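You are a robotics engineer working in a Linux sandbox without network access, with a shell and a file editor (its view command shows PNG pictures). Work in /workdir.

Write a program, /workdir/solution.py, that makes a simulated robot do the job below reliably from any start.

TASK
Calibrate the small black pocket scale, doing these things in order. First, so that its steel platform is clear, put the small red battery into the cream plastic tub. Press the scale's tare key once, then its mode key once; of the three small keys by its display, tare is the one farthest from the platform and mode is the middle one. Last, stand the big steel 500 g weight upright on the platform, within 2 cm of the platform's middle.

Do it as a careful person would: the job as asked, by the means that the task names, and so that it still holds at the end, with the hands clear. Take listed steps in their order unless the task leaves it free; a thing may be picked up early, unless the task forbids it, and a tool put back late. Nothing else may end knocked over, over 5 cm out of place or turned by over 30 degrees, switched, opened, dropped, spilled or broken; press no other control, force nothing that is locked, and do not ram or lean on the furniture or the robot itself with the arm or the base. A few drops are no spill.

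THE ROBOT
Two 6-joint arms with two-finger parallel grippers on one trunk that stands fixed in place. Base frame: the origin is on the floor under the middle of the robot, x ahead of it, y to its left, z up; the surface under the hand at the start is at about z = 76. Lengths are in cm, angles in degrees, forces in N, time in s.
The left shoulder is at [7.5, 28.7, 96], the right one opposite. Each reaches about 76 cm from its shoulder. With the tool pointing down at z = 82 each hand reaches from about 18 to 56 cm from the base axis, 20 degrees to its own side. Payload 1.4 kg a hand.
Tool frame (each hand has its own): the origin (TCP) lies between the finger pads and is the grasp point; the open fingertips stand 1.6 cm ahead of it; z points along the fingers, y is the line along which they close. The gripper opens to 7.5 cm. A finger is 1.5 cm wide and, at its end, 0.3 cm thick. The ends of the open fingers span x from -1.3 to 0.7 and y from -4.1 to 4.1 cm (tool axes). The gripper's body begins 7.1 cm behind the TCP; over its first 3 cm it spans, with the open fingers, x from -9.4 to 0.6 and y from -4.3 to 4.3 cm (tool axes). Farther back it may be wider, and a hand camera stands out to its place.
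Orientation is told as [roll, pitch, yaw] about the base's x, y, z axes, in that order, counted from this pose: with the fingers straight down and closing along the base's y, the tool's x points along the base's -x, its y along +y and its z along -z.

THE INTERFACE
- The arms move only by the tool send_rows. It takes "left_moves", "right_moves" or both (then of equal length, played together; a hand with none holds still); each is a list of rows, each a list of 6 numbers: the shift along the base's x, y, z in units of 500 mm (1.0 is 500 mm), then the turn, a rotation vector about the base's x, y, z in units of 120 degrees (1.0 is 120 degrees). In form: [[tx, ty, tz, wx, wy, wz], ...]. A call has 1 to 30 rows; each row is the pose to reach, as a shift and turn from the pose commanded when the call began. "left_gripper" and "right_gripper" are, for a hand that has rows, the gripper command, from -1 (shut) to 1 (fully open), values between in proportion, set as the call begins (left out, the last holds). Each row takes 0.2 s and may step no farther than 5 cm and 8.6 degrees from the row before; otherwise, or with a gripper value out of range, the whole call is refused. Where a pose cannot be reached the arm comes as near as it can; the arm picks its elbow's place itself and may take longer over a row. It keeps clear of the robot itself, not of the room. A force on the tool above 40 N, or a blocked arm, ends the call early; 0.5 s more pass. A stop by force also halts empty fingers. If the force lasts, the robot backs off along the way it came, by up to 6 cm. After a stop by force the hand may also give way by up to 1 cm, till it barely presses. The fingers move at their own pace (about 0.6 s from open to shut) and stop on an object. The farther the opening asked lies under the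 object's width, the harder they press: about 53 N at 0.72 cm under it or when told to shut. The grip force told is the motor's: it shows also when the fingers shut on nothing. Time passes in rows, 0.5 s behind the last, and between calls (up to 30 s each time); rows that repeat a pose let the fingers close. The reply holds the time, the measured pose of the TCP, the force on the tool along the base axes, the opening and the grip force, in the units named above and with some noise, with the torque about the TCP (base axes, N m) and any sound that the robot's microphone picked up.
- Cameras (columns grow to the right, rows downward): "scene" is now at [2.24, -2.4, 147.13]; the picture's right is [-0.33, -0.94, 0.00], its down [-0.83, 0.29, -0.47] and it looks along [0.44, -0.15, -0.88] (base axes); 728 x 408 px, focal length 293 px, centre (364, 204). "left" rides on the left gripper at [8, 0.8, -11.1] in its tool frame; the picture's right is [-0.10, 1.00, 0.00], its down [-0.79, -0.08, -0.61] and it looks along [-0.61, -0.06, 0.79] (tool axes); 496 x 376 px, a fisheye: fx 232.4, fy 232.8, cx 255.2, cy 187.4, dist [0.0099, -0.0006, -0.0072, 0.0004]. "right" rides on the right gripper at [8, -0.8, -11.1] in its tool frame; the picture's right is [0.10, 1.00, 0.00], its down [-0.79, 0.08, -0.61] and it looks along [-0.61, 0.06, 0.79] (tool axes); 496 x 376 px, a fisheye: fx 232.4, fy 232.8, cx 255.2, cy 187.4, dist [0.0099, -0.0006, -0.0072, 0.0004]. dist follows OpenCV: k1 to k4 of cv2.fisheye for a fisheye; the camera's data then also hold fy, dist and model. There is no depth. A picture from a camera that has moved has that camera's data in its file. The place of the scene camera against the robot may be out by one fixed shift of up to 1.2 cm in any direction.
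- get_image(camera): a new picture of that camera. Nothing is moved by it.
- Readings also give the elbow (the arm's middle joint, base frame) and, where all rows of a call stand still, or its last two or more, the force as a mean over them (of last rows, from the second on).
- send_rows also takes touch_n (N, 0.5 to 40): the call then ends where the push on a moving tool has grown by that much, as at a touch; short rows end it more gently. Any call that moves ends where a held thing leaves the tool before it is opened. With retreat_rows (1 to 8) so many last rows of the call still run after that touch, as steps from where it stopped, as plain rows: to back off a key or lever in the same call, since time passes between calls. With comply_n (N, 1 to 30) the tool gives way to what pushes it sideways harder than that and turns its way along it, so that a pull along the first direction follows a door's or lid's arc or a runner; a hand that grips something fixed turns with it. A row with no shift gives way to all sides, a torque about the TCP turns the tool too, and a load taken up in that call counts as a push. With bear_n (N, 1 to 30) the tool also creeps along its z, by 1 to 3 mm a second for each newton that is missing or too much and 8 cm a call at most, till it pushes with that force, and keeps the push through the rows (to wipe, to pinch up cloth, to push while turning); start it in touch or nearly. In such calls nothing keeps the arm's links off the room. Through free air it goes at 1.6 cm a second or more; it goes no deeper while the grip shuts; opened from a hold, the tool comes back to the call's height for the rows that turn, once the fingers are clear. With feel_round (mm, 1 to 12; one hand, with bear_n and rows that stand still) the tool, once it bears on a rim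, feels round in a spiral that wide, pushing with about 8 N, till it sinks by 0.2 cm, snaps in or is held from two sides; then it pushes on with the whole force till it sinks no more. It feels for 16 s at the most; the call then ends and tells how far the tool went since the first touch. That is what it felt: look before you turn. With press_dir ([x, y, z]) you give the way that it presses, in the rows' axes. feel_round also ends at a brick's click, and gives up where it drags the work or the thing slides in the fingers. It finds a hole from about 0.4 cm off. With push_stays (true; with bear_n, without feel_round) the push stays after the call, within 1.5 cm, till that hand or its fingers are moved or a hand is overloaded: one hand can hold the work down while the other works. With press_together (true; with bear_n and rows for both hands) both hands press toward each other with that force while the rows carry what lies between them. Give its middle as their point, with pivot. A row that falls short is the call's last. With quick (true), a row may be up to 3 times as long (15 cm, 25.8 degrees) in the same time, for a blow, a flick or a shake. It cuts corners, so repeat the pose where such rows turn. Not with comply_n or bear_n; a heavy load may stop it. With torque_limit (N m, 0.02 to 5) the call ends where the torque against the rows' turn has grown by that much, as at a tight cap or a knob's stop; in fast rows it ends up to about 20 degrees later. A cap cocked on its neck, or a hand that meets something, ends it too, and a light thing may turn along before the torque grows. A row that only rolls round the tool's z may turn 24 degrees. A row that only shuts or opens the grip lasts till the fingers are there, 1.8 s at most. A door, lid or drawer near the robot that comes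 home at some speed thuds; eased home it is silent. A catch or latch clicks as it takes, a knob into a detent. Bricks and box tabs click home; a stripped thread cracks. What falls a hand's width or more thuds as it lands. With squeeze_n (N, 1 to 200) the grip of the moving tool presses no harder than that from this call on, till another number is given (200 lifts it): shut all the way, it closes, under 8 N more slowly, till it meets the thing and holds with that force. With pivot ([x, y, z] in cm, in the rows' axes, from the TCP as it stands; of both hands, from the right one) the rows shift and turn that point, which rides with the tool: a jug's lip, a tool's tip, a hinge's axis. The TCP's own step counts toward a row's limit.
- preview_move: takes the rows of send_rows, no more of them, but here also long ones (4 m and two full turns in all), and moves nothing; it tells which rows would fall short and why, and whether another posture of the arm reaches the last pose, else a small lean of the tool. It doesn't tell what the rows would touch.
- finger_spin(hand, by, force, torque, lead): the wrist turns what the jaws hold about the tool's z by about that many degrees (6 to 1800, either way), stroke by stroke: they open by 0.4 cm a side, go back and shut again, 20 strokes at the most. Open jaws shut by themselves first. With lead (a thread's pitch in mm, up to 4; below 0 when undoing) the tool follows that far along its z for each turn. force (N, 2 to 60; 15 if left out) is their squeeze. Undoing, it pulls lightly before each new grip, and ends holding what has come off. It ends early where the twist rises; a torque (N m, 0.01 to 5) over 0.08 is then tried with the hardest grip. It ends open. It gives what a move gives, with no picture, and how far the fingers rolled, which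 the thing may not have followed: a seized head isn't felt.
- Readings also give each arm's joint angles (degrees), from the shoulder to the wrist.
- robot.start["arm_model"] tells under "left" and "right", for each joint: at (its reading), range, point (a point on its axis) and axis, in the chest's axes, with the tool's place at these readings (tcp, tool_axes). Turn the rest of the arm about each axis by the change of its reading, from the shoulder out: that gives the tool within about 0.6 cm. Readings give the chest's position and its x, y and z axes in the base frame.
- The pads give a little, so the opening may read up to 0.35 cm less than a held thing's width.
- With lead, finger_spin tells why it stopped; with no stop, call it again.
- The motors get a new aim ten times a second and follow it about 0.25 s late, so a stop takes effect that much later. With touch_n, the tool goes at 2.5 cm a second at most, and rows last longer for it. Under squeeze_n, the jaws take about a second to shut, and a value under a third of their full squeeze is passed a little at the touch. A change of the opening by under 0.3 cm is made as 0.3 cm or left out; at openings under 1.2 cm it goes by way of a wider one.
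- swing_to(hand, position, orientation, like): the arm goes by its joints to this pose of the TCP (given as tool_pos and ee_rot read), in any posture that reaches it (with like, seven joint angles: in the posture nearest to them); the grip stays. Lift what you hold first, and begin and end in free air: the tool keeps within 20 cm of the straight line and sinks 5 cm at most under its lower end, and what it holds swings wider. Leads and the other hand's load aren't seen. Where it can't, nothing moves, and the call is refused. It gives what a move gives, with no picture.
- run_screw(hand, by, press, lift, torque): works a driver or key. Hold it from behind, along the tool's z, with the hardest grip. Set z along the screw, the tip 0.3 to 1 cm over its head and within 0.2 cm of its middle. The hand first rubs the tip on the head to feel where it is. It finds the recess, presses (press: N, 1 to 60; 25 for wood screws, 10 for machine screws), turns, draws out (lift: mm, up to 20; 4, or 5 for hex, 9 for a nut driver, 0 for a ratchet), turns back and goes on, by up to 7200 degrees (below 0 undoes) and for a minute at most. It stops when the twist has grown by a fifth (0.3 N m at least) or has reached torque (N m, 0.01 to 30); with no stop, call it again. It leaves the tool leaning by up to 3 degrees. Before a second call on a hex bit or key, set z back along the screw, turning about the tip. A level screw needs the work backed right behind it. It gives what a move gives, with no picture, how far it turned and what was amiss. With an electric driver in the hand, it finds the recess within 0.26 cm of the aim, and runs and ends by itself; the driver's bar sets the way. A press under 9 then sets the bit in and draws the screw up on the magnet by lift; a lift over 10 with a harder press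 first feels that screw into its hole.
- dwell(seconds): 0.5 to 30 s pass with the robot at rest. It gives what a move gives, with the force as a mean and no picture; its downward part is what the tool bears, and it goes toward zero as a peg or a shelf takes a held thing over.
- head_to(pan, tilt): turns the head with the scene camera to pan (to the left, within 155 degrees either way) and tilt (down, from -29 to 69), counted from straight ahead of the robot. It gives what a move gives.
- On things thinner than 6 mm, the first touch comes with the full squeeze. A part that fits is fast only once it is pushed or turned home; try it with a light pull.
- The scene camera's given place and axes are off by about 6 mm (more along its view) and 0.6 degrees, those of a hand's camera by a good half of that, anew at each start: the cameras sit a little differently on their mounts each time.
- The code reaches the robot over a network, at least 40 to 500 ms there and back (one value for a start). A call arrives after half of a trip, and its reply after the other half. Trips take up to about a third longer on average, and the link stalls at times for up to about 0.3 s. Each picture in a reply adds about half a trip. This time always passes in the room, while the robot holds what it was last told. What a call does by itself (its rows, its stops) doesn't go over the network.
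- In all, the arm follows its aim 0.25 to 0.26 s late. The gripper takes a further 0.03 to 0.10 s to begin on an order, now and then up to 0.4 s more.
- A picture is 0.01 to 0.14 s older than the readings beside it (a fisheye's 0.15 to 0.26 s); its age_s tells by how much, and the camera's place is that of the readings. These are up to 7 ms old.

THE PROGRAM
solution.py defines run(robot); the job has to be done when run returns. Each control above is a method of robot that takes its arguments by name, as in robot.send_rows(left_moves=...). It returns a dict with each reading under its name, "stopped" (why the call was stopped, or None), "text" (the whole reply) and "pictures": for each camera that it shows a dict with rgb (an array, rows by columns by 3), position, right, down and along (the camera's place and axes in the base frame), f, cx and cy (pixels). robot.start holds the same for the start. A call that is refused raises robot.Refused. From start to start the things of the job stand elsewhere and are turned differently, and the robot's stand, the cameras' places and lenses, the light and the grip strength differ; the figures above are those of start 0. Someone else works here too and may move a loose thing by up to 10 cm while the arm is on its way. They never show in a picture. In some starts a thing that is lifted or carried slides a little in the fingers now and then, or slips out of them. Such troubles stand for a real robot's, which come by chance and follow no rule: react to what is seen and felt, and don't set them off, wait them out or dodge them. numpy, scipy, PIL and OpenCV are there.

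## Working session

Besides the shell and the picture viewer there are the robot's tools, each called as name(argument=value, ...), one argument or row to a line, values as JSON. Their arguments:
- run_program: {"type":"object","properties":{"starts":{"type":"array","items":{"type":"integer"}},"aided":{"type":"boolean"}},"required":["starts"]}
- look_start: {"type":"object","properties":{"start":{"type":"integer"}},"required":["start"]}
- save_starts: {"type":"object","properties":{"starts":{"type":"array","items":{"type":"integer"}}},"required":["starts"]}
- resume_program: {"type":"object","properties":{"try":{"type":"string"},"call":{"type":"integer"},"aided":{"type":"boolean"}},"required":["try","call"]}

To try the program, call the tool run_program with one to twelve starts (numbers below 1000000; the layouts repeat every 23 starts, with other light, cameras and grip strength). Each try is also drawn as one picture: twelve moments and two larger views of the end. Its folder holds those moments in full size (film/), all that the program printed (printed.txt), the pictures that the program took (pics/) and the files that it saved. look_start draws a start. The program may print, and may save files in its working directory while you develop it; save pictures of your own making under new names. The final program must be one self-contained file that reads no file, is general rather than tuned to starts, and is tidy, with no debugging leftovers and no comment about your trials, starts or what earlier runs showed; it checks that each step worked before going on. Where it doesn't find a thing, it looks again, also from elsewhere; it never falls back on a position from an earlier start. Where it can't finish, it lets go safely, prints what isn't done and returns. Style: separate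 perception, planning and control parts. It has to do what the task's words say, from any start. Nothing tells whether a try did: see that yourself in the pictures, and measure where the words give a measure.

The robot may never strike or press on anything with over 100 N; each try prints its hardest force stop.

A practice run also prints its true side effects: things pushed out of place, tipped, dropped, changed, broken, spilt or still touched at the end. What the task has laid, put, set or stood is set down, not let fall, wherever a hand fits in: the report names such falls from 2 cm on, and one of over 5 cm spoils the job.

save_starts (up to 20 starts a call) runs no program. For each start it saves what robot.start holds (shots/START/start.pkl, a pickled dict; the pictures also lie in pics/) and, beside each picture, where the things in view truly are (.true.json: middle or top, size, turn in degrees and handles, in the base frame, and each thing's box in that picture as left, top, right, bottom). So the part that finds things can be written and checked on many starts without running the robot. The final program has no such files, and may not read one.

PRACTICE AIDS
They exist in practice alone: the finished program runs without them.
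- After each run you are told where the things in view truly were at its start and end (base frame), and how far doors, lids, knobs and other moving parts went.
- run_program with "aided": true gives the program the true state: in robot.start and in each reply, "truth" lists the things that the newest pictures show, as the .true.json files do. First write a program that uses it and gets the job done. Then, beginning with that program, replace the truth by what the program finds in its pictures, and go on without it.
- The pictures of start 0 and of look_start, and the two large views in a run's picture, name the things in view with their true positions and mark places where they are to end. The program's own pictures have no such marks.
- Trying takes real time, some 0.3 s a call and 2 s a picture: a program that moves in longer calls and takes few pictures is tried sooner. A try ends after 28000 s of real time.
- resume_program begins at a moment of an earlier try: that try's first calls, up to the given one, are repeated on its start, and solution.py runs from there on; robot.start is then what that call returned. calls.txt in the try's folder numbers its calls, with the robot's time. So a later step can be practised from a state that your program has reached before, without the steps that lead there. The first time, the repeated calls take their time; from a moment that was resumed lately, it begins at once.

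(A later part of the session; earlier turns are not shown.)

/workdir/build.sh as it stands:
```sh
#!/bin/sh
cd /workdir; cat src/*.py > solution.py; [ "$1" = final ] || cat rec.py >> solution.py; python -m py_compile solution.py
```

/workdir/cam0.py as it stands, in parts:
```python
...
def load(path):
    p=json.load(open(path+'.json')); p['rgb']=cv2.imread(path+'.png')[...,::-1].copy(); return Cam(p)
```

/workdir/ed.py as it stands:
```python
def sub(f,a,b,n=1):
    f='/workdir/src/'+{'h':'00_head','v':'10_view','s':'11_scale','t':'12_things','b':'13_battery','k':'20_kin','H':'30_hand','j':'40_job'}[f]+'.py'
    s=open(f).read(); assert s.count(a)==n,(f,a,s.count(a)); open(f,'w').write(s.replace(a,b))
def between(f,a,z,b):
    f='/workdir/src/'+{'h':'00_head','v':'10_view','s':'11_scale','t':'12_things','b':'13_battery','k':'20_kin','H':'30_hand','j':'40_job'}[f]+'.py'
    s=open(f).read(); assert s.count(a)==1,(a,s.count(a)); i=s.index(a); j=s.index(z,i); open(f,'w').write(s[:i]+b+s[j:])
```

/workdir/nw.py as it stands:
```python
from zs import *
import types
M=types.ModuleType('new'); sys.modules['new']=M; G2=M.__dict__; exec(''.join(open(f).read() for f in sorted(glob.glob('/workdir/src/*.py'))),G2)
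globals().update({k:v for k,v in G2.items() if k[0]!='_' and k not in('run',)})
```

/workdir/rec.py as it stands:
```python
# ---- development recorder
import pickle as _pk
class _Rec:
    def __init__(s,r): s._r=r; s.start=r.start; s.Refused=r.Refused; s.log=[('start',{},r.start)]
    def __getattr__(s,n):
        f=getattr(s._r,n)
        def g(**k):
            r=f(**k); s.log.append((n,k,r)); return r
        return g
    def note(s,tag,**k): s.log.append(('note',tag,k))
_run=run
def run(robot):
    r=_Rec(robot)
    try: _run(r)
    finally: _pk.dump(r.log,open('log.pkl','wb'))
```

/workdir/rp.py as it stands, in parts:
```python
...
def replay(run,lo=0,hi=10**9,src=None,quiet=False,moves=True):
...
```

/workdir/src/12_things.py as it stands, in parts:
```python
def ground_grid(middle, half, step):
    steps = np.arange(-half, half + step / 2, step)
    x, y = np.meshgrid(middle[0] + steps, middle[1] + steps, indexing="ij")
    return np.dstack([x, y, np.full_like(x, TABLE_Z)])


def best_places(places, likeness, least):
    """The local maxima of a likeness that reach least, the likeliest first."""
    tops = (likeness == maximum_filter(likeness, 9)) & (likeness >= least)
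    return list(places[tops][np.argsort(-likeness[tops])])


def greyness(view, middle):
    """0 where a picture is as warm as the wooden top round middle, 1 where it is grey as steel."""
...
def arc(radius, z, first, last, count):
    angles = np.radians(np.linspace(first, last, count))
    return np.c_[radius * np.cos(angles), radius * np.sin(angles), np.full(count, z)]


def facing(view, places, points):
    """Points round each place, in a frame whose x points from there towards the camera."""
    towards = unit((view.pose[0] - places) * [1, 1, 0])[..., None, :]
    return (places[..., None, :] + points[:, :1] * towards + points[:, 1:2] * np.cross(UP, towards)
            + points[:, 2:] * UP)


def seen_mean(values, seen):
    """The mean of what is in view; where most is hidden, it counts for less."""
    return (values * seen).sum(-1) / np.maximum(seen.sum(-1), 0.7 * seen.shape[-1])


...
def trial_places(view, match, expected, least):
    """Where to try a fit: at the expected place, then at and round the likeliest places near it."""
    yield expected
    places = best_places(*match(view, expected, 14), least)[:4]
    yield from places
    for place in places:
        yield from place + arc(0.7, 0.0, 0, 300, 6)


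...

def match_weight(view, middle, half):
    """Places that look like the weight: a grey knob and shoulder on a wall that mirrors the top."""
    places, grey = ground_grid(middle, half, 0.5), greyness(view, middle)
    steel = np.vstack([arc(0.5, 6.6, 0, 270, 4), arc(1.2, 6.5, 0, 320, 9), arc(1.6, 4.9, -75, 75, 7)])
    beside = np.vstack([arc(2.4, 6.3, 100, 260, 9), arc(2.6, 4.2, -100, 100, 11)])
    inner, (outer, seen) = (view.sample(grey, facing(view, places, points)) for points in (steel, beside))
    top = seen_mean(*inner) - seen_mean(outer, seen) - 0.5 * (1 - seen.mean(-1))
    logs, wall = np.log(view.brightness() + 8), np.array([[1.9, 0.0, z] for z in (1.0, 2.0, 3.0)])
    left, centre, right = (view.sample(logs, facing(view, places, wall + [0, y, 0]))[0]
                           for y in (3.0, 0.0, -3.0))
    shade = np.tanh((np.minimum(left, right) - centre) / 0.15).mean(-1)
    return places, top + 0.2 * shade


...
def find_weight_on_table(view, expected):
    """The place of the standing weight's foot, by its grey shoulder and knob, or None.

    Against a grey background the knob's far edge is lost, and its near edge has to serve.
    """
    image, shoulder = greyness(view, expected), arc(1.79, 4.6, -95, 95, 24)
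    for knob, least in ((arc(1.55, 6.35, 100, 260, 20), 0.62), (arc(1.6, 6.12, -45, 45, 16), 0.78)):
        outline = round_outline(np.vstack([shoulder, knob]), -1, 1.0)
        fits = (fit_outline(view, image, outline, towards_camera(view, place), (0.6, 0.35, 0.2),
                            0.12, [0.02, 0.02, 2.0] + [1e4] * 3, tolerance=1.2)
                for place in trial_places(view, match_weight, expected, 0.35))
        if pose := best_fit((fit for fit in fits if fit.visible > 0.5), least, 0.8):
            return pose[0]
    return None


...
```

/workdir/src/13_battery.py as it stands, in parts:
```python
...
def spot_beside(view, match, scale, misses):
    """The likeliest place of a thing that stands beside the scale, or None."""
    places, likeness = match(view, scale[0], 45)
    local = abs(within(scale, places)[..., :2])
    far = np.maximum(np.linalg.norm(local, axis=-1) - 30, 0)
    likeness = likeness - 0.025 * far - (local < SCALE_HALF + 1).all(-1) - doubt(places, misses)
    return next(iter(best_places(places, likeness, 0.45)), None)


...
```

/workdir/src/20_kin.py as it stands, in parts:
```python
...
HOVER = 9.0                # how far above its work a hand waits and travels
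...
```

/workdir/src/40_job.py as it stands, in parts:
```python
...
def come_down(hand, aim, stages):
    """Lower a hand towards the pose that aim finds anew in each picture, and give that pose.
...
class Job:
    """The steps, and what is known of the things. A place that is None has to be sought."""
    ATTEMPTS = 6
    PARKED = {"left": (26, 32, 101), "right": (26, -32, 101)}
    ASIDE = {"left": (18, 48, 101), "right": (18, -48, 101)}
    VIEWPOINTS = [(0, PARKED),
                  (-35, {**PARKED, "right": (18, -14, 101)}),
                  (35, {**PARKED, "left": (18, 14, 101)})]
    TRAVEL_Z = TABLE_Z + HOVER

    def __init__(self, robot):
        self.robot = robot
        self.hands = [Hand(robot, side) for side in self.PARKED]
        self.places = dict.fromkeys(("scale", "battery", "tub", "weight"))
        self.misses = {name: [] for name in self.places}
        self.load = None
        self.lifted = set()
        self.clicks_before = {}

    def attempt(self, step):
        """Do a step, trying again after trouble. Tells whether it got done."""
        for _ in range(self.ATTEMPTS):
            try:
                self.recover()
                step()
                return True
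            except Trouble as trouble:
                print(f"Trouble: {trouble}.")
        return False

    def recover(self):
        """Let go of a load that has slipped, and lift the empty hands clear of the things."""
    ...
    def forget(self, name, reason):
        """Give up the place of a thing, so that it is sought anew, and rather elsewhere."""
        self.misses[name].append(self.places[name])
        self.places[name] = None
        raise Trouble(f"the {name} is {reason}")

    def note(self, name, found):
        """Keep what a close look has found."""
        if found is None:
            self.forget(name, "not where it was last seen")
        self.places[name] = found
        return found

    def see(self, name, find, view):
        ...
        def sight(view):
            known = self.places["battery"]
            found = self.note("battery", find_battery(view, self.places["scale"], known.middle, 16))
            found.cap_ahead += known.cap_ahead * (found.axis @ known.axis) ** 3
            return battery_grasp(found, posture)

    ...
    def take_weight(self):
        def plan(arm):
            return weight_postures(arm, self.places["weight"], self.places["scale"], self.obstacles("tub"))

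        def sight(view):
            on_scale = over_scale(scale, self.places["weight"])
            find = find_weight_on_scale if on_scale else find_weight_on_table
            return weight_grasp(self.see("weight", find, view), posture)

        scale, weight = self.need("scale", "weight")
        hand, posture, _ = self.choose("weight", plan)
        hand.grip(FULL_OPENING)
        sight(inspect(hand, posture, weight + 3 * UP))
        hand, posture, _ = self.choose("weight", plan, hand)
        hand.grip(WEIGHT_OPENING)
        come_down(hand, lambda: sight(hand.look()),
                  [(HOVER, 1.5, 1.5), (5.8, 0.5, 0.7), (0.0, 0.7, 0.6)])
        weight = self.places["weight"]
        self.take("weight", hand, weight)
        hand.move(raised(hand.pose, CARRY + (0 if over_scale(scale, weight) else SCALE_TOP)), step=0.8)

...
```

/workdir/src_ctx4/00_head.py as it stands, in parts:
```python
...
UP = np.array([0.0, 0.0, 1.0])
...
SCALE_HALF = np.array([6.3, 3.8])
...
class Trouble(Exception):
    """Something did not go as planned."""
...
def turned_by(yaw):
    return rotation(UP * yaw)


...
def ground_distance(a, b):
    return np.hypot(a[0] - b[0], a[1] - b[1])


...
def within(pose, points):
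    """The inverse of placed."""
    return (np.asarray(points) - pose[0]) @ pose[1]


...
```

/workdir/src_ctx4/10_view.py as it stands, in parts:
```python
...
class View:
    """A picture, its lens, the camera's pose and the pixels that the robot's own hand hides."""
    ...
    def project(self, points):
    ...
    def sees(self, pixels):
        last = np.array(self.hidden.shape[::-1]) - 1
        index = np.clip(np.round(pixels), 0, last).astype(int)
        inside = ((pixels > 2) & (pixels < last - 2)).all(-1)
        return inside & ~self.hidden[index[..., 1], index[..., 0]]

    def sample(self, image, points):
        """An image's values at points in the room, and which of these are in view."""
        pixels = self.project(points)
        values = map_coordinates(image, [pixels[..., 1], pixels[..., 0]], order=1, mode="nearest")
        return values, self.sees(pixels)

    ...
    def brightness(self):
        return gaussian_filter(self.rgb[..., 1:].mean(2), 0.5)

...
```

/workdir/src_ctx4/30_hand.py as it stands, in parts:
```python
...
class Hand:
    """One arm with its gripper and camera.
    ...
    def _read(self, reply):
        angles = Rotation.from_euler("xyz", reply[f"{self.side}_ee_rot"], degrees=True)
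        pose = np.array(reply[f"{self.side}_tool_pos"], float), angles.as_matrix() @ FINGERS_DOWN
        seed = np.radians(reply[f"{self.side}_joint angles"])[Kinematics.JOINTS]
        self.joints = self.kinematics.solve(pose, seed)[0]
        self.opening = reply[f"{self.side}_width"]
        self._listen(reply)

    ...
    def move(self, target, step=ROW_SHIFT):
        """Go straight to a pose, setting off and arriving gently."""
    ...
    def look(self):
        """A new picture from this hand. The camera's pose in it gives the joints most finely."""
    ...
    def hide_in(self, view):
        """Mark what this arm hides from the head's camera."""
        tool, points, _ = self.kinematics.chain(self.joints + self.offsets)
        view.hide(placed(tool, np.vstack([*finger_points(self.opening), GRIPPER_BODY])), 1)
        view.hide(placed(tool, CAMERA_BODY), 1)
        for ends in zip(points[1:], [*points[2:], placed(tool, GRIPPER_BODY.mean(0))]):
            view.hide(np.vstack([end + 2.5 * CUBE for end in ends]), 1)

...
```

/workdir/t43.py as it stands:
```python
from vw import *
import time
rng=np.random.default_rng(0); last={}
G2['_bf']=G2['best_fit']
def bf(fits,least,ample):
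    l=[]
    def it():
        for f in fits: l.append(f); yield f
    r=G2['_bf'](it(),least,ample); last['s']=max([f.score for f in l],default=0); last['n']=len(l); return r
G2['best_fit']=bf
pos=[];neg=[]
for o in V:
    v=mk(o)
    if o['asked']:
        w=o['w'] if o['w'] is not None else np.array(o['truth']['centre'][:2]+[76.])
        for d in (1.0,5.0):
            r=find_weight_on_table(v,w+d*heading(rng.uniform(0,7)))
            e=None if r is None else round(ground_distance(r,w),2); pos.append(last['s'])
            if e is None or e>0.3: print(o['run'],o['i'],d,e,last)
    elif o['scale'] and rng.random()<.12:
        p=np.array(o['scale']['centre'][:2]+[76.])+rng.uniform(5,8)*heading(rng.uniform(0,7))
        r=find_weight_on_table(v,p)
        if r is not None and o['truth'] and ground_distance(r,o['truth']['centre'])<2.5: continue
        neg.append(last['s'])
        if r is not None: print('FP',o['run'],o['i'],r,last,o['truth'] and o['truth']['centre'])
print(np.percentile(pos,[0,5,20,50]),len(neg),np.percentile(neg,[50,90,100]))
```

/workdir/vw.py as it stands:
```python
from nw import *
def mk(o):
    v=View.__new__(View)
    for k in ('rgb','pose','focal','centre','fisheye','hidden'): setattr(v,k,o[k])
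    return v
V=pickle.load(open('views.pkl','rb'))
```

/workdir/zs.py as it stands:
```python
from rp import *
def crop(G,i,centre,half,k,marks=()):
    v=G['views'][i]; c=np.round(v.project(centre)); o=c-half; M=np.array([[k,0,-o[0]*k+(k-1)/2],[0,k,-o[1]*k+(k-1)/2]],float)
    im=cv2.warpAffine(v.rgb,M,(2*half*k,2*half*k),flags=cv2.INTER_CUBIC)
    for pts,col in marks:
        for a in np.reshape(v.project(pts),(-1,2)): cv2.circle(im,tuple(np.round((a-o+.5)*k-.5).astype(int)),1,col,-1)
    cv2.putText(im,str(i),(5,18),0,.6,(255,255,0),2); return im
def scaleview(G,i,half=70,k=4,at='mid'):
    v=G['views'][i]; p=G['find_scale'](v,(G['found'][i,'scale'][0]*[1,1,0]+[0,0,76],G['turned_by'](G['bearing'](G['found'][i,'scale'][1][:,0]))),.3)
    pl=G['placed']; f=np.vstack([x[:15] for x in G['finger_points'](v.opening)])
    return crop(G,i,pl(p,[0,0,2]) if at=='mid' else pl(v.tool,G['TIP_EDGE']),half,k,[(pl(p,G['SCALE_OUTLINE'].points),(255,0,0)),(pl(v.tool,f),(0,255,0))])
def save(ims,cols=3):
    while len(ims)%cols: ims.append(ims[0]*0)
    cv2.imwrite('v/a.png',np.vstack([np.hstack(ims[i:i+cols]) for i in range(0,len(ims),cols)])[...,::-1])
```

View /workdir/v/a.png

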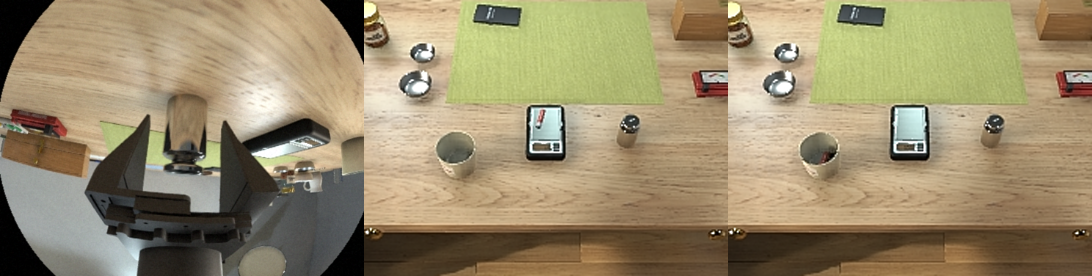

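```bash
cd /workdir; cat > t47.py <<'E'
from nw import *
import os,json
class Fk: pass
out=[]
def truthof(st):
    T={}
    for f in sorted(glob.glob(f'shots/{st}/pics/*.true.json')):
        j=json.load(open(f)); j=j if isinstance(j,list) else j.get('things',j)
        for t in j:
            if t['name']!='battery' or t['centre'][2]>78: T[t['name']]=t
    return T
seen=set()
def add(tag,st,start,last,pic):
    fk=Fk(); fk.start=start; v=View(pic)
    for s in ('left','right'):
        h=Hand(fk,s); h._read(last); h.hide_in(v)
    T=truthof(st)
    if not all(k in T for k in ('pocket scale','calibration weight','spent battery tub')): return
    out.append(dict(tag=tag,st=st,T=T,**{k:getattr(v,k) for k in ('rgb','pose','focal','centre','fisheye','hidden')}))
for run in sorted(os.listdir('runs'),reverse=True):
    if not os.path.exists(f'runs/{run}/log.pkl'): continue
    st=int(run.split('start')[1]); log=pickle.load(open(f'runs/{run}/log.pkl','rb'))
    if st in seen: continue
    log=[l[-1] for l in log if l[0]!='note']; last=log[0]
    for r in log[1:]:
        if 'left_tool_pos' in r: last=r
        if 'scene' in r.get('pictures',{}) and abs(last.get('head pan, tilt',[0,0])[1]-58)<3:
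            add(run,st,log[0],last,r['pictures']['scene']); seen.add(st); break
for st in range(40):
    S=pickle.load(open(f'shots/{st}/start.pkl','rb')); add('shot',st,S,S,S['pictures']['scene'])
pickle.dump(out,open('surveys.pkl','wb')); print(len(out),sorted(seen))
E
python t47.py
cat > t48.py <<'E'
from vw import *
Sv=pickle.load(open('surveys.pkl','rb'))
def ev(match,name,show=True):
    res=[]
    for o in Sv:
        v=mk(o); T=o['T']; sc=T['pocket scale']; scale=(np.array(sc['centre'][:2]+[76.]),turned_by(np.radians(sc['yaw']+90)))
        w=np.array(T[name]['centre'][:2]+[76.])
        if not v.sees(v.project(w+arc(2,5,0,300,6))).all(): continue
        pl,lk=match(v,scale[0],45); local=abs(within(scale,pl)[...,:2])
        lk=lk-0.025*np.maximum(np.linalg.norm(local,axis=-1)-30,0)-(local<SCALE_HALF+1).all(-1)
        d=np.linalg.norm(pl-w,axis=-1); t=lk[d<3].max(); r=np.where(d>5,lk,-9); rp=pl.reshape(-1,3)[r.argmax()]
        res.append((t,t-r.max()))
        if show and t-r.max()<.1: print(o['tag'],o['st'],'true %.2f rival %.2f'%(t,r.max()),within(scale,rp)[:2])
    res=np.array(res); print(name,len(res),np.percentile(res,[0,10,50],axis=0).T)
if __name__=='__main__':
    ev(match_weight,'calibration weight'); ev(match_tub,'spent battery tub')
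E
python t48.py
```

```text
56 [0, 1, 2, 3, 4, 5, 6, 7, 8, 9, 10, 11, 12, 13, 15, 19]
017_start19 19 true 0.59 rival 0.54 [10.  25.5]
017_start12 12 true 0.66 rival 0.64 [10. 25.]
shot 2 true 0.68 rival 0.60 [30.5  7.5]
shot 27 true 0.69 rival 0.65 [28.99  7.07]
shot 31 true 0.59 rival 0.52 [31.  9.]
shot 34 true 0.64 rival 0.54 [10.5  9. ]
calibration weight 26 [[0.59 0.65 0.77]
 [0.01 0.06 0.2 ]]
shot 20 true 0.58 rival 0.56 [-9.   1.5]
spent battery tub 27 [[0.58 0.76 0.86]
 [0.02 0.2  0.3 ]]
```

```bash
cd /workdir; cat > t49.py <<'E'
from t48 import *
ims=[];ims2=[]
for o in Sv:
    if (o['tag'],o['st']) not in (('017_start19',19),('017_start12',12),('shot',2),('shot',31),('shot',34),('017_start4',4)): continue
    v=mk(o); T=o['T']; sc=T['pocket scale']; scale=(np.array(sc['centre'][:2]+[76.]),turned_by(np.radians(sc['yaw']+90)))
    w=np.array(T['calibration weight']['centre'][:2]+[76.])
    pl,lk=match_weight(v,scale[0],45); local=abs(within(scale,pl)[...,:2])
    lk=lk-0.025*np.maximum(np.linalg.norm(local,axis=-1)-30,0)-(local<SCALE_HALF+1).all(-1)
    d=np.linalg.norm(pl-w,axis=-1); P=pl.reshape(-1,3)
    for l,p in ((ims,P[np.where(d<3,lk,-9).argmax()]),(ims2,P[np.where(d>5,lk,-9).argmax()])):
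        l.append(crop({'views':{o['st']:v}},o['st'],p+3.5*UP,18,5,[(facing(v,p,np.vstack([arc(1.55,6.4,0,330,12),arc(1.9,0,-90,90,7)])),(255,0,0))]))
save(ims+ims2,6)
E
python t49.py
```

```text
(no output)
```

View /workdir/v/a.png

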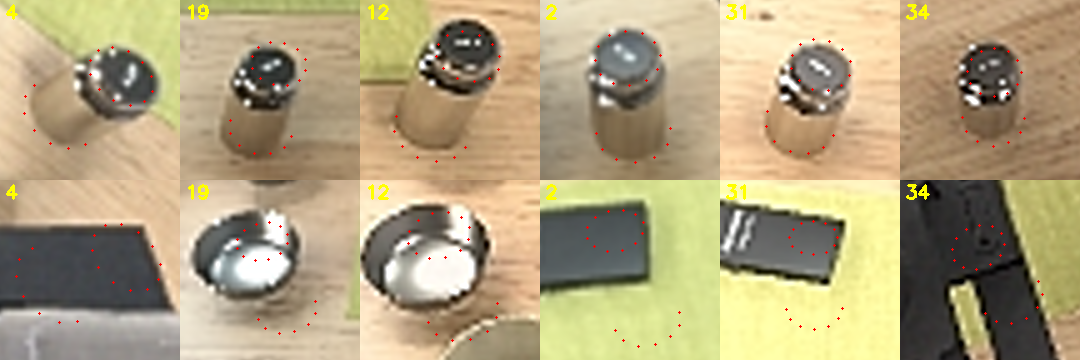

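```bash
cd /workdir; cat > t50.py <<'E'
from t48 import *
def mk_match(a,b,r1,r2):
  def mw(view, middle, half):
    places, grey = ground_grid(middle, half, 0.5), greyness(view, middle)
    steel = np.vstack([arc(0.5, 6.6, 0, 270, 4), arc(1.2, 6.5, 0, 320, 9), arc(1.6, 4.9, -75, 75, 7)])
    beside = np.vstack([arc(r1, 6.3, 100, 260, 9), arc(r2, 4.2, -100, 100, 11)])
    inner, (outer, seen) = (view.sample(grey, facing(view, places, points)) for points in (steel, beside))
    worst=np.sort(np.where(seen,outer,.5),-1)[...,-5:].mean(-1)
    top = seen_mean(*inner) - (1-a)*seen_mean(outer, seen)-a*worst - 0.5 * (1 - seen.mean(-1))
    logs, wall = np.log(view.brightness() + 8), np.array([[1.9, 0.0, z] for z in (1.0, 2.0, 3.0)])
    left, centre, right = (view.sample(logs, facing(view, places, wall + [0, y, 0]))[0] for y in (3.0, 0.0, -3.0))
    shade = np.tanh((np.minimum(left, right) - centre) / 0.15).mean(-1)
    return places, top + b * shade
  return mw
for p in ((0,.2,2.4,2.6),(.5,.2,2.4,2.6),(.3,.2,2.6,2.9),(.5,.2,2.6,2.9),(.5,.3,2.6,2.9),(.8,.3,2.7,3.)):
    print(p,end=' '); ev(mk_match(*p),'calibration weight',False)
E
python t50.py | tr -d '\n' | sed 's/(0/\n(0/g'
```

```text
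(0, 0.2, 2.4, 2.6) calibration weight 26 [[0.59 0.65 0.77] [0.01 0.06 0.2 ]]
(0.5, 0.2, 2.4, 2.6) calibration weight 26 [[0.49 0.57 0.72] [0.14 0.19 0.34]]
(0.3, 0.2, 2.6, 2.9) calibration weight 26 [[0.55 0.6  0.75] [0.05 0.11 0.25]]
(0.5, 0.2, 2.6, 2.9) calibration weight 26 [[0.51 0.56 0.73] [0.06 0.16 0.26]]
(0.5, 0.3, 2.6, 2.9) calibration weight 26 [[0.59 0.65 0.81] [0.06 0.15 0.26]]
(0.8, 0.3, 2.7, 3.0) calibration weight 26 [[0.53 0.59 0.79] [0.04 0.15 0.27]]
```

```bash
cd /workdir; python - <<'E'
from ed import *
sub('t','''    top = seen_mean(*inner) - seen_mean(outer, seen) - 0.5 * (1 - seen.mean(-1))
''','''    greyest_side = np.sort(np.where(seen, outer, 0.5))[..., -5:].mean(-1)
    top = seen_mean(*inner) - (seen_mean(outer, seen) + greyest_side + 1 - seen.mean(-1)) / 2
''')
sub('t','return places, top + 0.2 * shade','return places, top + 0.25 * shade')
sub('t','trial_places(view, match_weight, expected, 0.35)','trial_places(view, match_weight, expected, 0.25)')
sub('t','''    """Where to try a fit: at the expected place, then at and round the likeliest places near it."""
    yield expected
    places = best_places(*match(view, expected, 14), least)[:4]
    yield from places
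    for place in places:
        yield from place + arc(0.7, 0.0, 0, 300, 6)
''','''    """Where to try a fit: at the expected place and the likeliest ones near it, then round them."""
    yield expected
    places = best_places(*match(view, expected, 14), least)[:4]
    yield from places
    for place in places:
        yield from place + arc(0.7, 0.0, 0, 300, 6)
    yield from expected + np.vstack([arc(1.0, 0, 0, 300, 6), arc(2.0, 0, 0, 330, 12)])
''')
sub('b','''    far = np.maximum(np.linalg.norm(local, axis=-1) - 30, 0)
''','''    far = (np.maximum(np.linalg.norm(local, axis=-1) - 30, 0)
           + np.maximum(np.linalg.norm(places[..., :2], axis=-1) - 66, 0))
''')
sub('b','best_places(places, likeness, 0.45)','best_places(places, likeness, 0.35)')
sub('j','''        """Keep what a close look has found."""
        if found is None:
            self.forget(name, "not where it was last seen")
        self.places[name] = found
        return found
''','''        """Keep what a close look has found. A thing that was in sight just now gets a second look."""
        if found is None and name in self.sighted:
            raise Trouble(f"the {name} is lost from sight")
        if found is None:
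            self.forget(name, "not where it was last seen")
        self.sighted.add(name)
        self.places[name] = found
        return found
''')
sub('j','''            try:
                self.recover()''','''            self.sighted.clear()
            try:
                self.recover()''')
sub('j','''        self.load = None
        self.lifted = set()
''','''        self.sighted = set()               # what a hand's camera has found in the present attempt
        self.lifted = set()
        self.load = None
''')
sub('j','ATTEMPTS = 6','ATTEMPTS = 8')
sub('j','''        come_down(hand, lambda: sight(hand.look()),
                  [(HOVER, 1.5, 1.5), (5.8, 0.5, 0.7), (0.0, 0.7, 0.6)])
''','''        grasp = come_down(hand, lambda: sight(hand.look()), [(HOVER, 1.5, 1.5), (5.8, 0.4, 0.6)])
        hand.move(grasp, step=1.2)
''')
E
python t48.py; python t43.py; python rp.py 017_start4 100 2>&1 | grep -v nudge | cut -c1-130 | tail -n +8 | head -70
```

```text
calibration weight 26 [[0.53 0.61 0.77]
 [0.14 0.2  0.35]]
shot 20 true 0.58 rival 0.56 [-9.   1.5]
spent battery tub 27 [[0.58 0.76 0.86]
 [0.02 0.2  0.3 ]]
FP 012_start0 33 [61.17  5.35 75.66] {'s': np.float64(0.8409090909090909), 'n': 4} [28.6, -17.4, 79.3]
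FP 012_start0 46 [ 31.86 -16.98  76.13] {'s': np.float64(0.8181818181818182), 'n': 7} [28.6, -17.4, 79.3]
FP 012_start0 103 [ 32.13 -17.24  75.65] {'s': np.float64(0.9318181818181818), 'n': 2} [28.6, -17.4, 79.3]
012_start2 105 5.0 None {'s': np.float64(0.575), 'n': 33}
012_start3 118 5.0 None {'s': 0, 'n': 0}
FP 012_start4 59 [ 26.87 -20.67  76.04] {'s': np.float64(0.6206896551724138), 'n': 19} [24.0, -44.0, 79.3]
012_start5 116 5.0 None {'s': np.float64(0.4482758620689655), 'n': 19}
014_start7 131 5.0 None {'s': np.float64(0.3), 'n': 33}
FP 014_start8 65 [ 43.76 -13.45  75.86] {'s': np.float64(0.9545454545454546), 'n': 1} [41.3, -12.8, 79.3]
014_start8 89 5.0 None {'s': 0.0, 'n': 19}
016_start4 186 1.0 2.03 {'s': np.float64(0.95), 'n': 16}
016_start4 186 5.0 None {'s': np.float64(0.275), 'n': 31}
[0.   0.64 0.82 0.91] 45 [0.41 0.62 0.95]
131    weight_on_table (n1 s0.89 v1.00) [ 24.92 -44.44  76.04] rel [ 0.23 -0.22 -1.64]
132   grip 0.0 3.75
133   bear -4.9 [ 24.7  -44.27  77.67]
134 r move [ 24.76 -44.41  81.33] err [ 0.05 -0.14 -0.24]
136    slide -0.00 (n1 s1.00 v0.90)
137 >> Trouble: what the right hand held has slipped.
139 r move [ 31.06 -33.17  82.1 ] err [-0.    0.01  0.43]
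140   grip 6.6 6.58
141 r move [ 31.65 -32.61  84.79] err [ 0.27  0.29 -0.21]
143 r move [ 33.94 -24.54  88.52] err [ 0.11  0.07 -0.08]
144    scale (n2 s0.99 v0.83) [ 35.68 -26.21  76.29] tilt 1.6 edge-tare [ 2.52  2.32 10.26]
144    weight_on_scale (n19 s0.46 v1.00) None rel None
176   grip 7.5 7.48
177 r move [ 28.96 -35.26  88.18] err [0.06 0.01 0.18]
178    weight_on_table (n15 s0.68 v1.00) [ 30.21 -34.34  76.01] rel [  1.22   0.89 -12.16]
207   grip 6.6 6.58
208    weight_on_table (n15 s0.70 v1.00) [ 30.27 -34.31  75.87] rel [  1.3    0.92 -12.28]
209 r move [ 29.79 -34.08  86.29] err [ 0.06  0.12 -0.17]
210    weight_on_table (n2 s0.86 v1.00) [ 29.76 -34.45  75.59] rel [ -0.03  -0.4  -10.71]
211 r move [ 28.91 -34.27  82.97] err [-0.31  0.07 -0.02]
212    weight_on_table (n1 s0.84 v1.00) [ 29.75 -34.5   75.63] rel [ 0.83 -0.25 -7.34]
213 r move [ 29.37 -34.59  77.3 ] err [ 0.15 -0.17  0.07]
214    weight_on_table (n15 s0.75 v1.00) [ 29.43 -34.35  75.83] rel [ 0.03  0.23 -1.51]
215   grip 0.0 3.72
216   bear -4.9 [ 29.45 -34.58  77.33]
217   !! stopped in row 6 (right hand): the held thing left the tool; the commanded pose is now the measured one None
217 >> Trouble: the right arm stopped short: stopped in row 6 (right hand): the held thing left the tool; the commanded pose is no
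219   grip 6.6 6.61
220 r move [ 30.42 -34.77  85.09] err [ 0.02 -0.02  0.09]
222 r move [ 33.4  -24.87  88.27] err [-0.1   0.   -0.33]
223    scale (n1 s0.99 v0.86) [ 34.69 -25.89  76.05] tilt 0.7 edge-tare [ 3.02  1.86 10.21]
223    weight_on_scale (n19 s0.38 v1.00) None rel None
249   grip 7.5 7.5
250 r move [ 27.46 -34.18  88.31] err [-0.03  0.02  0.31]
251    weight_on_table (n2 s0.86 v1.00) [ 29.06 -33.68  75.65] rel [  1.59   0.48 -12.69]
277   grip 6.6 6.61
278    weight_on_table (n1 s0.91 v1.00) [ 29.19 -33.68  75.45] rel [  1.7    0.48 -12.89]
279 r move [ 28.53 -33.61  85.79] err [-0.09 -0.03 -0.26]
280    weight_on_table (n1 s0.89 v1.00) [ 29.1  -33.76  75.43] rel [  0.54  -0.16 -10.37]
281 r move [ 28.56 -33.72  82.88] err [-0.   -0.04  0.05]
282    weight_on_table (n1 s0.84 v1.00) [ 28.97 -33.75  75.6 ] rel [ 0.38 -0.07 -7.3 ]
283 r move [ 28.41 -33.64  77.19] err [-0.02  0.02 -0.01]
284    weight_on_table (n1 s0.82 v1.00) [ 28.63 -33.79  75.77] rel [ 0.21 -0.17 -1.43]
285   grip 0.0 3.75
286   bear -4.9 [ 28.56 -33.74  77.23]
287 r move [ 28.45 -33.64  81.05] err [-0.11  0.09 -0.08]
289    slide 0.10 (n1 s0.94 v0.90)
290 r move [ 31.05 -31.89  80.95] err [-0.14  0.03 -0.14]
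291    slide 0.03 (n1 s0.97 v0.88)
291    scale (n2 s0.96 v0.97) [ 34.39 -25.81  75.95] tilt 1.5 edge-tare [ 5.86 -4.7   3.17]
292 r move [ 32.99 -29.49  81.15] err [ 0.05 -0.19 -0.11]
293    slide 0.04 (n1 s1.00 v0.88)
293    scale (n1 s0.90 v0.84) [ 34.08 -26.35  76.07] tilt 0.4 edge-tare [ 5.71 -1.08  3.11]
294 r move [ 34.91 -27.53  81.25] err [-0.15 -0.2  -0.06]
295    slide 0.04 (n1 s0.97 v0.88)
295    scale (n1 s0.89 v0.82) [ 34.24 -26.59  76.02] tilt 1.0 edge-tare [5.72 1.6  3.24]
296 r move [ 35.54 -26.99  80.17] err [ 0.1   0.02 -0.05]
297 r move [ 35.54 -27.05  79.9 ] err [-0.01 -0.05  0.18]
298 r move [ 35.61 -27.01  79.48] err [0.08 0.04 0.03]
299 r move [ 35.62 -26.99  79.47] err [0.01 0.02 0.44]
300   bear 3.43 [ 35.58 -26.98  79.44]
301   grip 6.6 6.64
302 r move [ 32.79 -24.41  82.23] err [ 0.06  0.01 -0.23]
303 r move [ 32.77 -24.49  87.96] err [-0.02 -0.08 -0.14]
305 r move [ 33.06 -25.01  88.7 ] err [-0.14  0.18  0.1 ]
306    scale (n1 s0.97 v0.86) [ 34.39 -25.95  76.08] tilt 0.7 edge-tare [ 3.    1.74 10.61]
306    weight_on_scale (n1 s0.92 v1.00) [ 35.93 -26.38  78.1 ] rel [  2.64  -1.61 -10.55]
307 r move [ 25.56 -32.17  99.18] err [ 0.09 -0.15 -0.15]
307 >> The job is done.
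views [7, 11, 13, 15, 16, 18, 23, 25, 27, 32, 38, 42, 44, 46, 47, 49, 51, 59, 63, 65, 67, 68, 70, 72, 99, 125, 127, 129, 131, 136,
```

```bash
cd /workdir; cat > t51.py <<'E'
from vw import *
G=replay('017_start4',quiet=True); ims=[]
def show(v,w,tag):
    pl,lk=match_weight(v,w+[3,3,0],14); c=best_places(pl,lk,0)[:6]
    print(tag,[(round(ground_distance(p,w),1),round(float(lk[(pl==p).all(-1)][0]),2)) for p in c])
for i in (178,208,210,251): show(G['views'][i],G['found'][i,'weight_on_table'],i)
for o in V:
    if (o['run'],o['i'])==('016_start4',186): show(mk(o),np.array([30.5,-36,76.]),186)
    if (o['run'],o['i'])==('012_start0',33):
        v=mk(o); p=np.array([61.17,5.35,75.66]); ims.append(crop({'views':{33:v}},33,p+4*UP,45,4,[(facing(v,p,np.vstack([arc(1.79,4.6,-95,95,24),arc(1.55,6.35,100,260,20)])),(255,0,0))]))
ims.append(crop(G,178,G['found'][178,'weight_on_table']+4*UP,60,3)); ims.append(crop(G,251,G['found'][251,'weight_on_table']+4*UP,60,3))
save(ims)
E
python t51.py | sed 's/np.float64//g'
```

```text
178 [((4.3), 0.36), ((8.7), 0.18), ((13.3), 0.13), ((14.3), 0.11), ((11.0), 0.07), ((8.1), 0.05)]
208 [((4.3), 0.35), ((9.0), 0.19), ((14.3), 0.13), ((13.5), 0.09), ((7.5), 0.06), ((10.5), 0.05)]
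210 [((0.5), 0.87), ((7.8), 0.38), ((8.1), 0.27), ((14.6), 0.21), ((6.8), 0.17), ((13.1), 0.11)]
251 [((0.5), 0.84), ((7.9), 0.4), ((7.5), 0.26), ((14.6), 0.19), ((12.2), 0.17), ((9.2), 0.17)]
186 [((5.0), 0.3), ((8.1), 0.25), ((6.8), 0.18), ((15.3), 0.15), ((12.5), 0.1), ((8.1), 0.08)]
```

View /workdir/v/a.png

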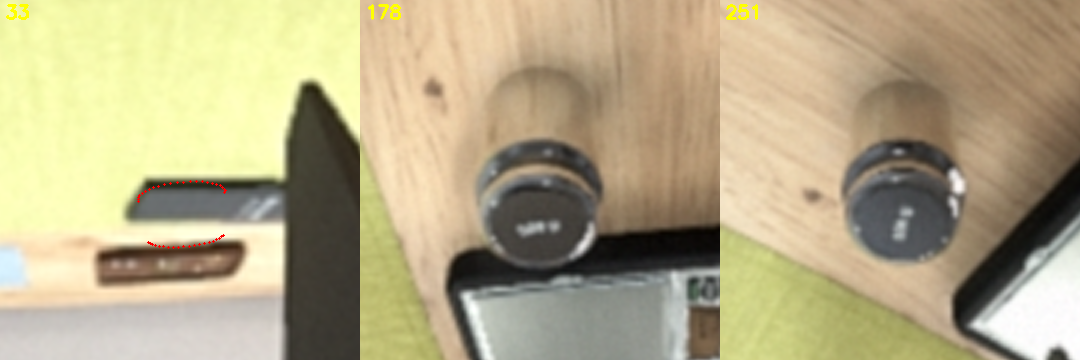

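```bash
cd /workdir; python - <<'E'
from ed import *
sub('t','''def match_weight(view, middle, half):
    """Places that look like the weight: a grey knob and shoulder on a wall that mirrors the top."""''','''def match_weight(view, middle, half, alone=0.5):
    """Places that look like the weight: a grey knob and shoulder on a wall that mirrors the top.

    alone tells how much it counts against a place that the grey goes on to one side.
    """''')
sub('t','''    top = seen_mean(*inner) - (seen_mean(outer, seen) + greyest_side + 1 - seen.mean(-1)) / 2
''','''    around = (1 - alone) * seen_mean(outer, seen) + alone * greyest_side
    top = seen_mean(*inner) - around - 0.5 * (1 - seen.mean(-1))
''')
sub('t','trial_places(view, match_weight, expected, 0.25)','trial_places(view, partial(match_weight, alone=0), expected, 0.35)')
E
python t43.py | grep -v FP; ./build.sh
```

```text
012_start3 118 5.0 None {'s': 0.0, 'n': 7}
014_start7 131 5.0 None {'s': np.float64(0.5), 'n': 47}
016_start4 186 1.0 2.02 {'s': np.float64(0.925), 'n': 3}
016_start4 186 5.0 2.02 {'s': np.float64(0.95), 'n': 3}
[0.   0.7  0.82 0.91] 41 [0.43 0.75 0.95]
```

run_program(
  starts=[19,14,16,17,18,20],
  aided=true,
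)

```text
start 19: the program ran to its end; ended at 328 s after 167 calls; force stops 0; side effects: none; picture: runs/018_start19/film.png
truly, at the start (base frame, cm): battery middle [55.6, 1.0, 78.6], turned 167.0 degrees; spent battery tub middle [46.5, 16.3, 79.0], turned -147.0 degrees; calibration weight middle [52.3, -16.0, 79.3], turned -49.0 degrees; pocket scale platform top [54.9, 0.0, 78.1], turned -90.0 degrees; pocket scale middle [53.5, 0.0, 77.1], turned -90.0 degrees; weighing dish middle [65.5, 27.5, 77.1], turned -90.0 degrees
truly, at the end (base frame, cm): battery middle [46.4, 16.4, 76.9], turned 166.0 degrees; spent battery tub middle [46.3, 16.3, 79.0], turned -146.0 degrees; calibration weight middle [54.7, 0.0, 81.4], turned -68.0 degrees; pocket scale platform top [54.9, 0.0, 78.1], turned -90.0 degrees
truly, parts that move: tester slider slides from 0 (shut) to 20 (open) mm: 0 at the start, 0 to 0 on the way, 0 at the end; left work table drawer slides from 0 (shut) to 661 (open) mm: 0 at the start, 0 to 0 on the way, 0 at the end; right work table drawer slides from 0 (shut) to 661 (open) mm: 0 at the start, 0 to 0 on the way, 0 at the end; tare key slides from 0 (shut) to 1 (open) mm: -0 at the start, -0 to -0 on the way, -0 at the end; mode key slides from 0 (shut) to 1 (open) mm: -0 at the start, -0 to -0 on the way, -0 at the end; power key slides from 0 (shut) to 1 (open) mm: -0 at the start, -0 to -0 on the way, -0 at the end; case hook turns from 0 (shut) to 70 (open) degrees: 0 at the start, 0 to 0 on the way, 0 at the end
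Trouble: the scale is out of reach.
Trouble: the scale is out of reach.
Trouble: the scale is not to be seen.
Trouble: the scale is not to be seen.
Trouble: the scale is not to be seen.
Trouble: the scale is not to be seen.
Trouble: the scale is not to be seen.
Trouble: the scale is not to be seen.
Not done: standing the weight on the platform.

start 14: the program ran to its end; ended at 154 s after 102 calls; force stops 0; side effects: none; picture: runs/018_start14/film.png
truly, at the start (base frame, cm): battery middle [45.1, 2.0, 78.6], turned -177.0 degrees; spent battery tub middle [38.2, 15.3, 79.0], turned 18.0 degrees; calibration weight middle [50.5, -18.8, 79.3], turned 152.0 degrees; pocket scale platform top [49.9, 0.0, 78.1], turned -90.0 degrees; pocket scale middle [48.5, 0.0, 77.1], turned -90.0 degrees; weighing dish middle [60.5, 27.5, 77.1], turned -90.0 degrees; tester slider middle [59.4, -33.7, 77.7], slid to 0.0 (shut 0.0, open 2.0)
truly, at the end (base frame, cm): battery middle [38.1, 15.4, 76.9], turned 156.0 degrees; spent battery tub middle [38.2, 15.3, 79.0], turned 18.0 degrees; calibration weight middle [49.7, 0.0, 81.4], turned 140.0 degrees; pocket scale platform top [49.9, 0.0, 78.1], turned -90.0 degrees; weighing dish middle [60.5, 27.5, 77.1], turned -90.0 degrees; battery tester middle [61.6, -37.0, 77.0], turned -90.0 degrees; wash bowl middle [45.0, -65.5, 78.8], turned -90.0 degrees
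truly, parts that move: tester slider slides from 0 (shut) to 20 (open) mm: 0 at the start, 0 to 0 on the way, 0 at the end; left work table drawer slides from 0 (shut) to 661 (open) mm: 0 at the start, 0 to 0 on the way, 0 at the end; right work table drawer slides from 0 (shut) to 661 (open) mm: 0 at the start, 0 to 0 on the way, 0 at the end; tare key slides from 0 (shut) to 1 (open) mm: -0 at the start, -0 to -0 on the way, -0 at the end; mode key slides from 0 (shut) to 1 (open) mm: -0 at the start, -0 to -0 on the way, -0 at the end; power key slides from 0 (shut) to 1 (open) mm: -0 at the start, -0 to -0 on the way, -0 at the end; case hook turns from 0 (shut) to 70 (open) degrees: 0 at the start, 0 to 0 on the way, 0 at the end
The job is done.

start 16: the program ran to its end; ended at 159 s after 101 calls; force stops 0; side effects: none; picture: runs/018_start16/film.png
truly, at the start (base frame, cm): battery middle [42.6, 2.5, 78.6], turned -134.0 degrees; spent battery tub middle [39.1, 19.8, 79.0], turned 153.0 degrees; calibration weight middle [47.1, -17.3, 79.3], turned 177.0 degrees; pocket scale platform top [44.9, 5.0, 78.1], turned -90.0 degrees; pocket scale middle [43.5, 5.0, 77.1], turned -90.0 degrees; tester slider middle [54.4, -28.7, 77.7], slid to 0.0 (shut 0.0, open 2.0); weighing dish middle [55.5, 32.5, 77.1], turned -90.0 degrees; battery tester middle [56.6, -32.0, 77.0], turned -90.0 degrees
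truly, at the end (base frame, cm): battery middle [38.9, 19.9, 76.9], turned 164.0 degrees; spent battery tub middle [39.1, 19.8, 79.0], turned 153.0 degrees; tare key middle [38.6, 3.0, 77.9], slid to -0.0 (shut 0.0, open 0.1); mode key middle [39.3, 3.0, 77.9], slid to -0.0 (shut 0.0, open 0.1); calibration weight middle [44.7, 5.1, 81.4], turned 161.0 degrees; pocket scale platform top [44.9, 5.0, 78.1], turned -90.0 degrees; tester slider middle [54.4, -28.7, 77.7], slid to 0.0 (shut 0.0, open 2.0); weighing dish middle [55.5, 32.5, 77.1], turned -90.0 degrees; power key middle [39.9, 3.0, 77.9], slid to -0.0 (shut 0.0, open 0.1); battery tester middle [56.6, -32.0, 77.0], turned -90.0 degrees; wash bowl middle [40.0, -60.5, 78.8], turned -90.0 degrees; pocket scale middle [43.5, 5.0, 77.1], turned -90.0 degrees
truly, parts that move: tester slider slides from 0 (shut) to 20 (open) mm: 0 at the start, 0 to 0 on the way, 0 at the end; right work table drawer slides from 0 (shut) to 661 (open) mm: 0 at the start, 0 to 0 on the way, 0 at the end; left work table drawer slides from 0 (shut) to 661 (open) mm: 0 at the start, 0 to 0 on the way, 0 at the end; tare key slides from 0 (shut) to 1 (open) mm: -0 at the start, -0 to -0 on the way, -0 at the end; mode key slides from 0 (shut) to 1 (open) mm: -0 at the start, -0 to -0 on the way, -0 at the end; power key slides from 0 (shut) to 1 (open) mm: -0 at the start, -0 to -0 on the way, -0 at the end; case hook turns from 0 (shut) to 70 (open) degrees: 0 at the start, 0 to 0 on the way, 0 at the end
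The job is done.

start 17: the program ran to its end; ended at 176 s after 115 calls; force stops 0; side effects: none; picture: runs/018_start17/film.png
truly, at the start (base frame, cm): battery middle [39.0, -3.6, 78.6], turned -64.0 degrees; spent battery tub middle [36.6, 6.3, 79.0], turned -167.0 degrees; calibration weight middle [38.1, -26.6, 79.3], turned -135.0 degrees; pocket scale platform top [39.9, -5.0, 78.1], turned -90.0 degrees; pocket scale middle [38.5, -5.0, 77.1], turned -90.0 degrees; tester slider middle [49.4, -38.7, 77.7], slid to 0.0 (shut 0.0, open 2.0); battery tester middle [51.6, -42.0, 77.0], turned -90.0 degrees; weighing dish middle [50.5, 22.5, 77.1], turned -90.0 degrees; woven mat middle [63.0, -7.0, 76.1], its own corners [[46.5, 16.0, 76.1], [46.5, -30.0, 76.1], [79.5, -30.0, 76.1], [79.5, 16.0, 76.1]], 100% lying open; small weighing dish middle [60.0, 22.5, 76.8], turned -90.0 degrees
truly, at the end (base frame, cm): battery middle [36.5, 6.6, 76.9], turned -34.0 degrees; spent battery tub middle [36.7, 6.4, 79.0], turned -166.0 degrees; calibration weight middle [39.7, -4.9, 81.4], turned -144.0 degrees; pocket scale platform top [39.9, -5.0, 78.1], turned -90.0 degrees; battery tester middle [51.6, -42.0, 77.0], turned -90.0 degrees; weighing dish middle [50.5, 22.5, 77.1], turned -90.0 degrees; pocket scale middle [38.5, -5.0, 77.1], turned -90.0 degrees; teaspoon middle [55.0, 42.0, 76.7], turned -82.0 degrees; lid middle [65.0, 34.0, 84.2], turned -82.0 degrees; small weighing dish middle [60.0, 22.5, 76.8], turned -90.0 degrees; battery middle [58.0, -51.2, 76.9], turned 0.0 degrees; battery middle [58.0, -53.7, 76.9], turned 0.0 degrees; lentil jar middle [65.0, 34.0, 80.3], turned -82.0 degrees
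truly, parts that move: tester slider slides from 0 (shut) to 20 (open) mm: 0 at the start, 0 to 0 on the way, 0 at the end; tare key slides from 0 (shut) to 1 (open) mm: -0 at the start, -0 to -0 on the way, -0 at the end; mode key slides from 0 (shut) to 1 (open) mm: -0 at the start, -0 to -0 on the way, -0 at the end; power key slides from 0 (shut) to 1 (open) mm: -0 at the start, -0 to -0 on the way, -0 at the end; case hook turns from 0 (shut) to 70 (open) degrees: 0 at the start, 0 to 0 on the way, 0 at the end; weight case lid turns from 0 (shut) to 92 (open) degrees: -0 at the start, -0 to -0 on the way, -0 at the end
The job is done.

start 18: the program ran to its end; ended at 152 s after 98 calls; force stops 0; side effects: none; picture: runs/018_start18/film.png
truly, at the start (base frame, cm): battery middle [41.5, 2.7, 78.6], turned -17.0 degrees; spent battery tub middle [37.8, 10.4, 79.0], turned 172.0 degrees; calibration weight middle [45.0, -21.0, 79.3], turned 13.0 degrees; pocket scale platform top [44.9, 0.0, 78.1], turned -90.0 degrees; pocket scale middle [43.5, 0.0, 77.1], turned -90.0 degrees; weighing dish middle [55.5, 27.5, 77.1], turned -90.0 degrees; tester slider middle [54.4, -33.7, 77.7], slid to 0.0 (shut 0.0, open 2.0); battery tester middle [56.6, -37.0, 77.0], turned -90.0 degrees
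truly, at the end (base frame, cm): battery middle [37.7, 11.4, 76.9], turned -25.0 degrees; spent battery tub middle [37.7, 10.8, 79.0], turned 175.0 degrees; calibration weight middle [44.8, 0.1, 81.4], turned -2.0 degrees; pocket scale platform top [44.9, 0.0, 78.1], turned -90.0 degrees; tester slider middle [54.4, -33.7, 77.7], slid to 0.0 (shut 0.0, open 2.0); battery tester middle [56.6, -37.0, 77.0], turned -90.0 degrees; weighing dish middle [55.5, 27.5, 77.1], turned -90.0 degrees; wash bowl middle [40.0, -65.5, 78.8], turned -90.0 degrees; pocket scale middle [43.5, 0.0, 77.1], turned -90.0 degrees; teaspoon middle [60.0, 47.0, 76.7], turned -82.0 degrees
truly, parts that move: tester slider slides from 0 (shut) to 20 (open) mm: 0 at the start, 0 to 0 on the way, 0 at the end; left work table drawer slides from 0 (shut) to 661 (open) mm: 0 at the start, 0 to 0 on the way, 0 at the end; right work table drawer slides from 0 (shut) to 661 (open) mm: 0 at the start, 0 to 0 on the way, 0 at the end; tare key slides from 0 (shut) to 1 (open) mm: -0 at the start, -0 to -0 on the way, -0 at the end; mode key slides from 0 (shut) to 1 (open) mm: -0 at the start, -0 to -0 on the way, -0 at the end; power key slides from 0 (shut) to 1 (open) mm: -0 at the start, -0 to -0 on the way, -0 at the end; case hook turns from 0 (shut) to 70 (open) degrees: 0 at the start, 0 to 0 on the way, 0 at the end
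The job is done.

start 20: the program ran to its end; ended at 217 s after 115 calls; force stops 0; side effects: none; picture: runs/018_start20/film.png
truly, at the start (base frame, cm): battery middle [36.9, -3.5, 78.6], turned 176.0 degrees; spent battery tub middle [31.1, 6.3, 79.0], turned 145.0 degrees; calibration weight middle [43.4, -14.7, 79.3], turned 37.0 degrees; pocket scale platform top [39.9, -5.0, 78.1], turned -90.0 degrees; pocket scale middle [38.5, -5.0, 77.1], turned -90.0 degrees; tester slider middle [49.4, -38.7, 77.7], slid to 0.0 (shut 0.0, open 2.0); battery tester middle [51.6, -42.0, 77.0], turned -90.0 degrees; weighing dish middle [50.5, 22.5, 77.1], turned -90.0 degrees; woven mat middle [63.0, -7.0, 76.1], its own corners [[46.5, 16.0, 76.1], [46.5, -30.0, 76.1], [79.5, -30.0, 76.1], [79.5, 16.0, 76.1]], 100% lying open
truly, at the end (base frame, cm): battery middle [31.6, 6.9, 76.9], turned 138.0 degrees; spent battery tub middle [31.1, 6.5, 79.0], turned 144.0 degrees; tare key middle [33.6, -7.0, 77.9], slid to -0.0 (shut 0.0, open 0.1); mode key middle [34.3, -7.0, 77.9], slid to -0.0 (shut 0.0, open 0.1); calibration weight middle [39.8, -4.8, 81.4], turned 15.0 degrees; pocket scale platform top [39.9, -5.0, 78.1], turned -90.0 degrees; tester slider middle [49.4, -38.7, 77.7], slid to 0.0 (shut 0.0, open 2.0); power key middle [34.9, -7.0, 77.9], slid to -0.0 (shut 0.0, open 0.1); battery tester middle [51.6, -42.0, 77.0], turned -90.0 degrees; weighing dish middle [50.5, 22.5, 77.1], turned -90.0 degrees; pocket scale middle [38.5, -5.0, 77.1], turned -90.0 degrees; teaspoon middle [55.0, 42.0, 76.7], turned -82.0 degrees; battery middle [58.0, -51.2, 76.9], turned 0.0 degrees; battery middle [58.0, -53.7, 76.9], turned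 0.0 degrees; lid middle [65.0, 34.0, 84.2], turned -82.0 degrees; small weighing dish middle [60.0, 22.5, 76.8], turned -90.0 degrees
truly, parts that move: tester slider slides from 0 (shut) to 20 (open) mm: 0 at the start, 0 to 0 on the way, 0 at the end; tare key slides from 0 (shut) to 1 (open) mm: -0 at the start, -0 to -0 on the way, -0 at the end; mode key slides from 0 (shut) to 1 (open) mm: -0 at the start, -0 to 0.1 on the way, -0 at the end; power key slides from 0 (shut) to 1 (open) mm: -0 at the start, -0 to -0 on the way, -0 at the end; case hook turns from 0 (shut) to 70 (open) degrees: 0 at the start, 0 to 0 on the way, 0 at the end; tester needle turns from -44 (shut) to 46 (open) degrees: -44 at the start, -44 to -44 on the way, -44 at the end
Trouble: the left arm stopped short: out of reach.
The job is done.
```

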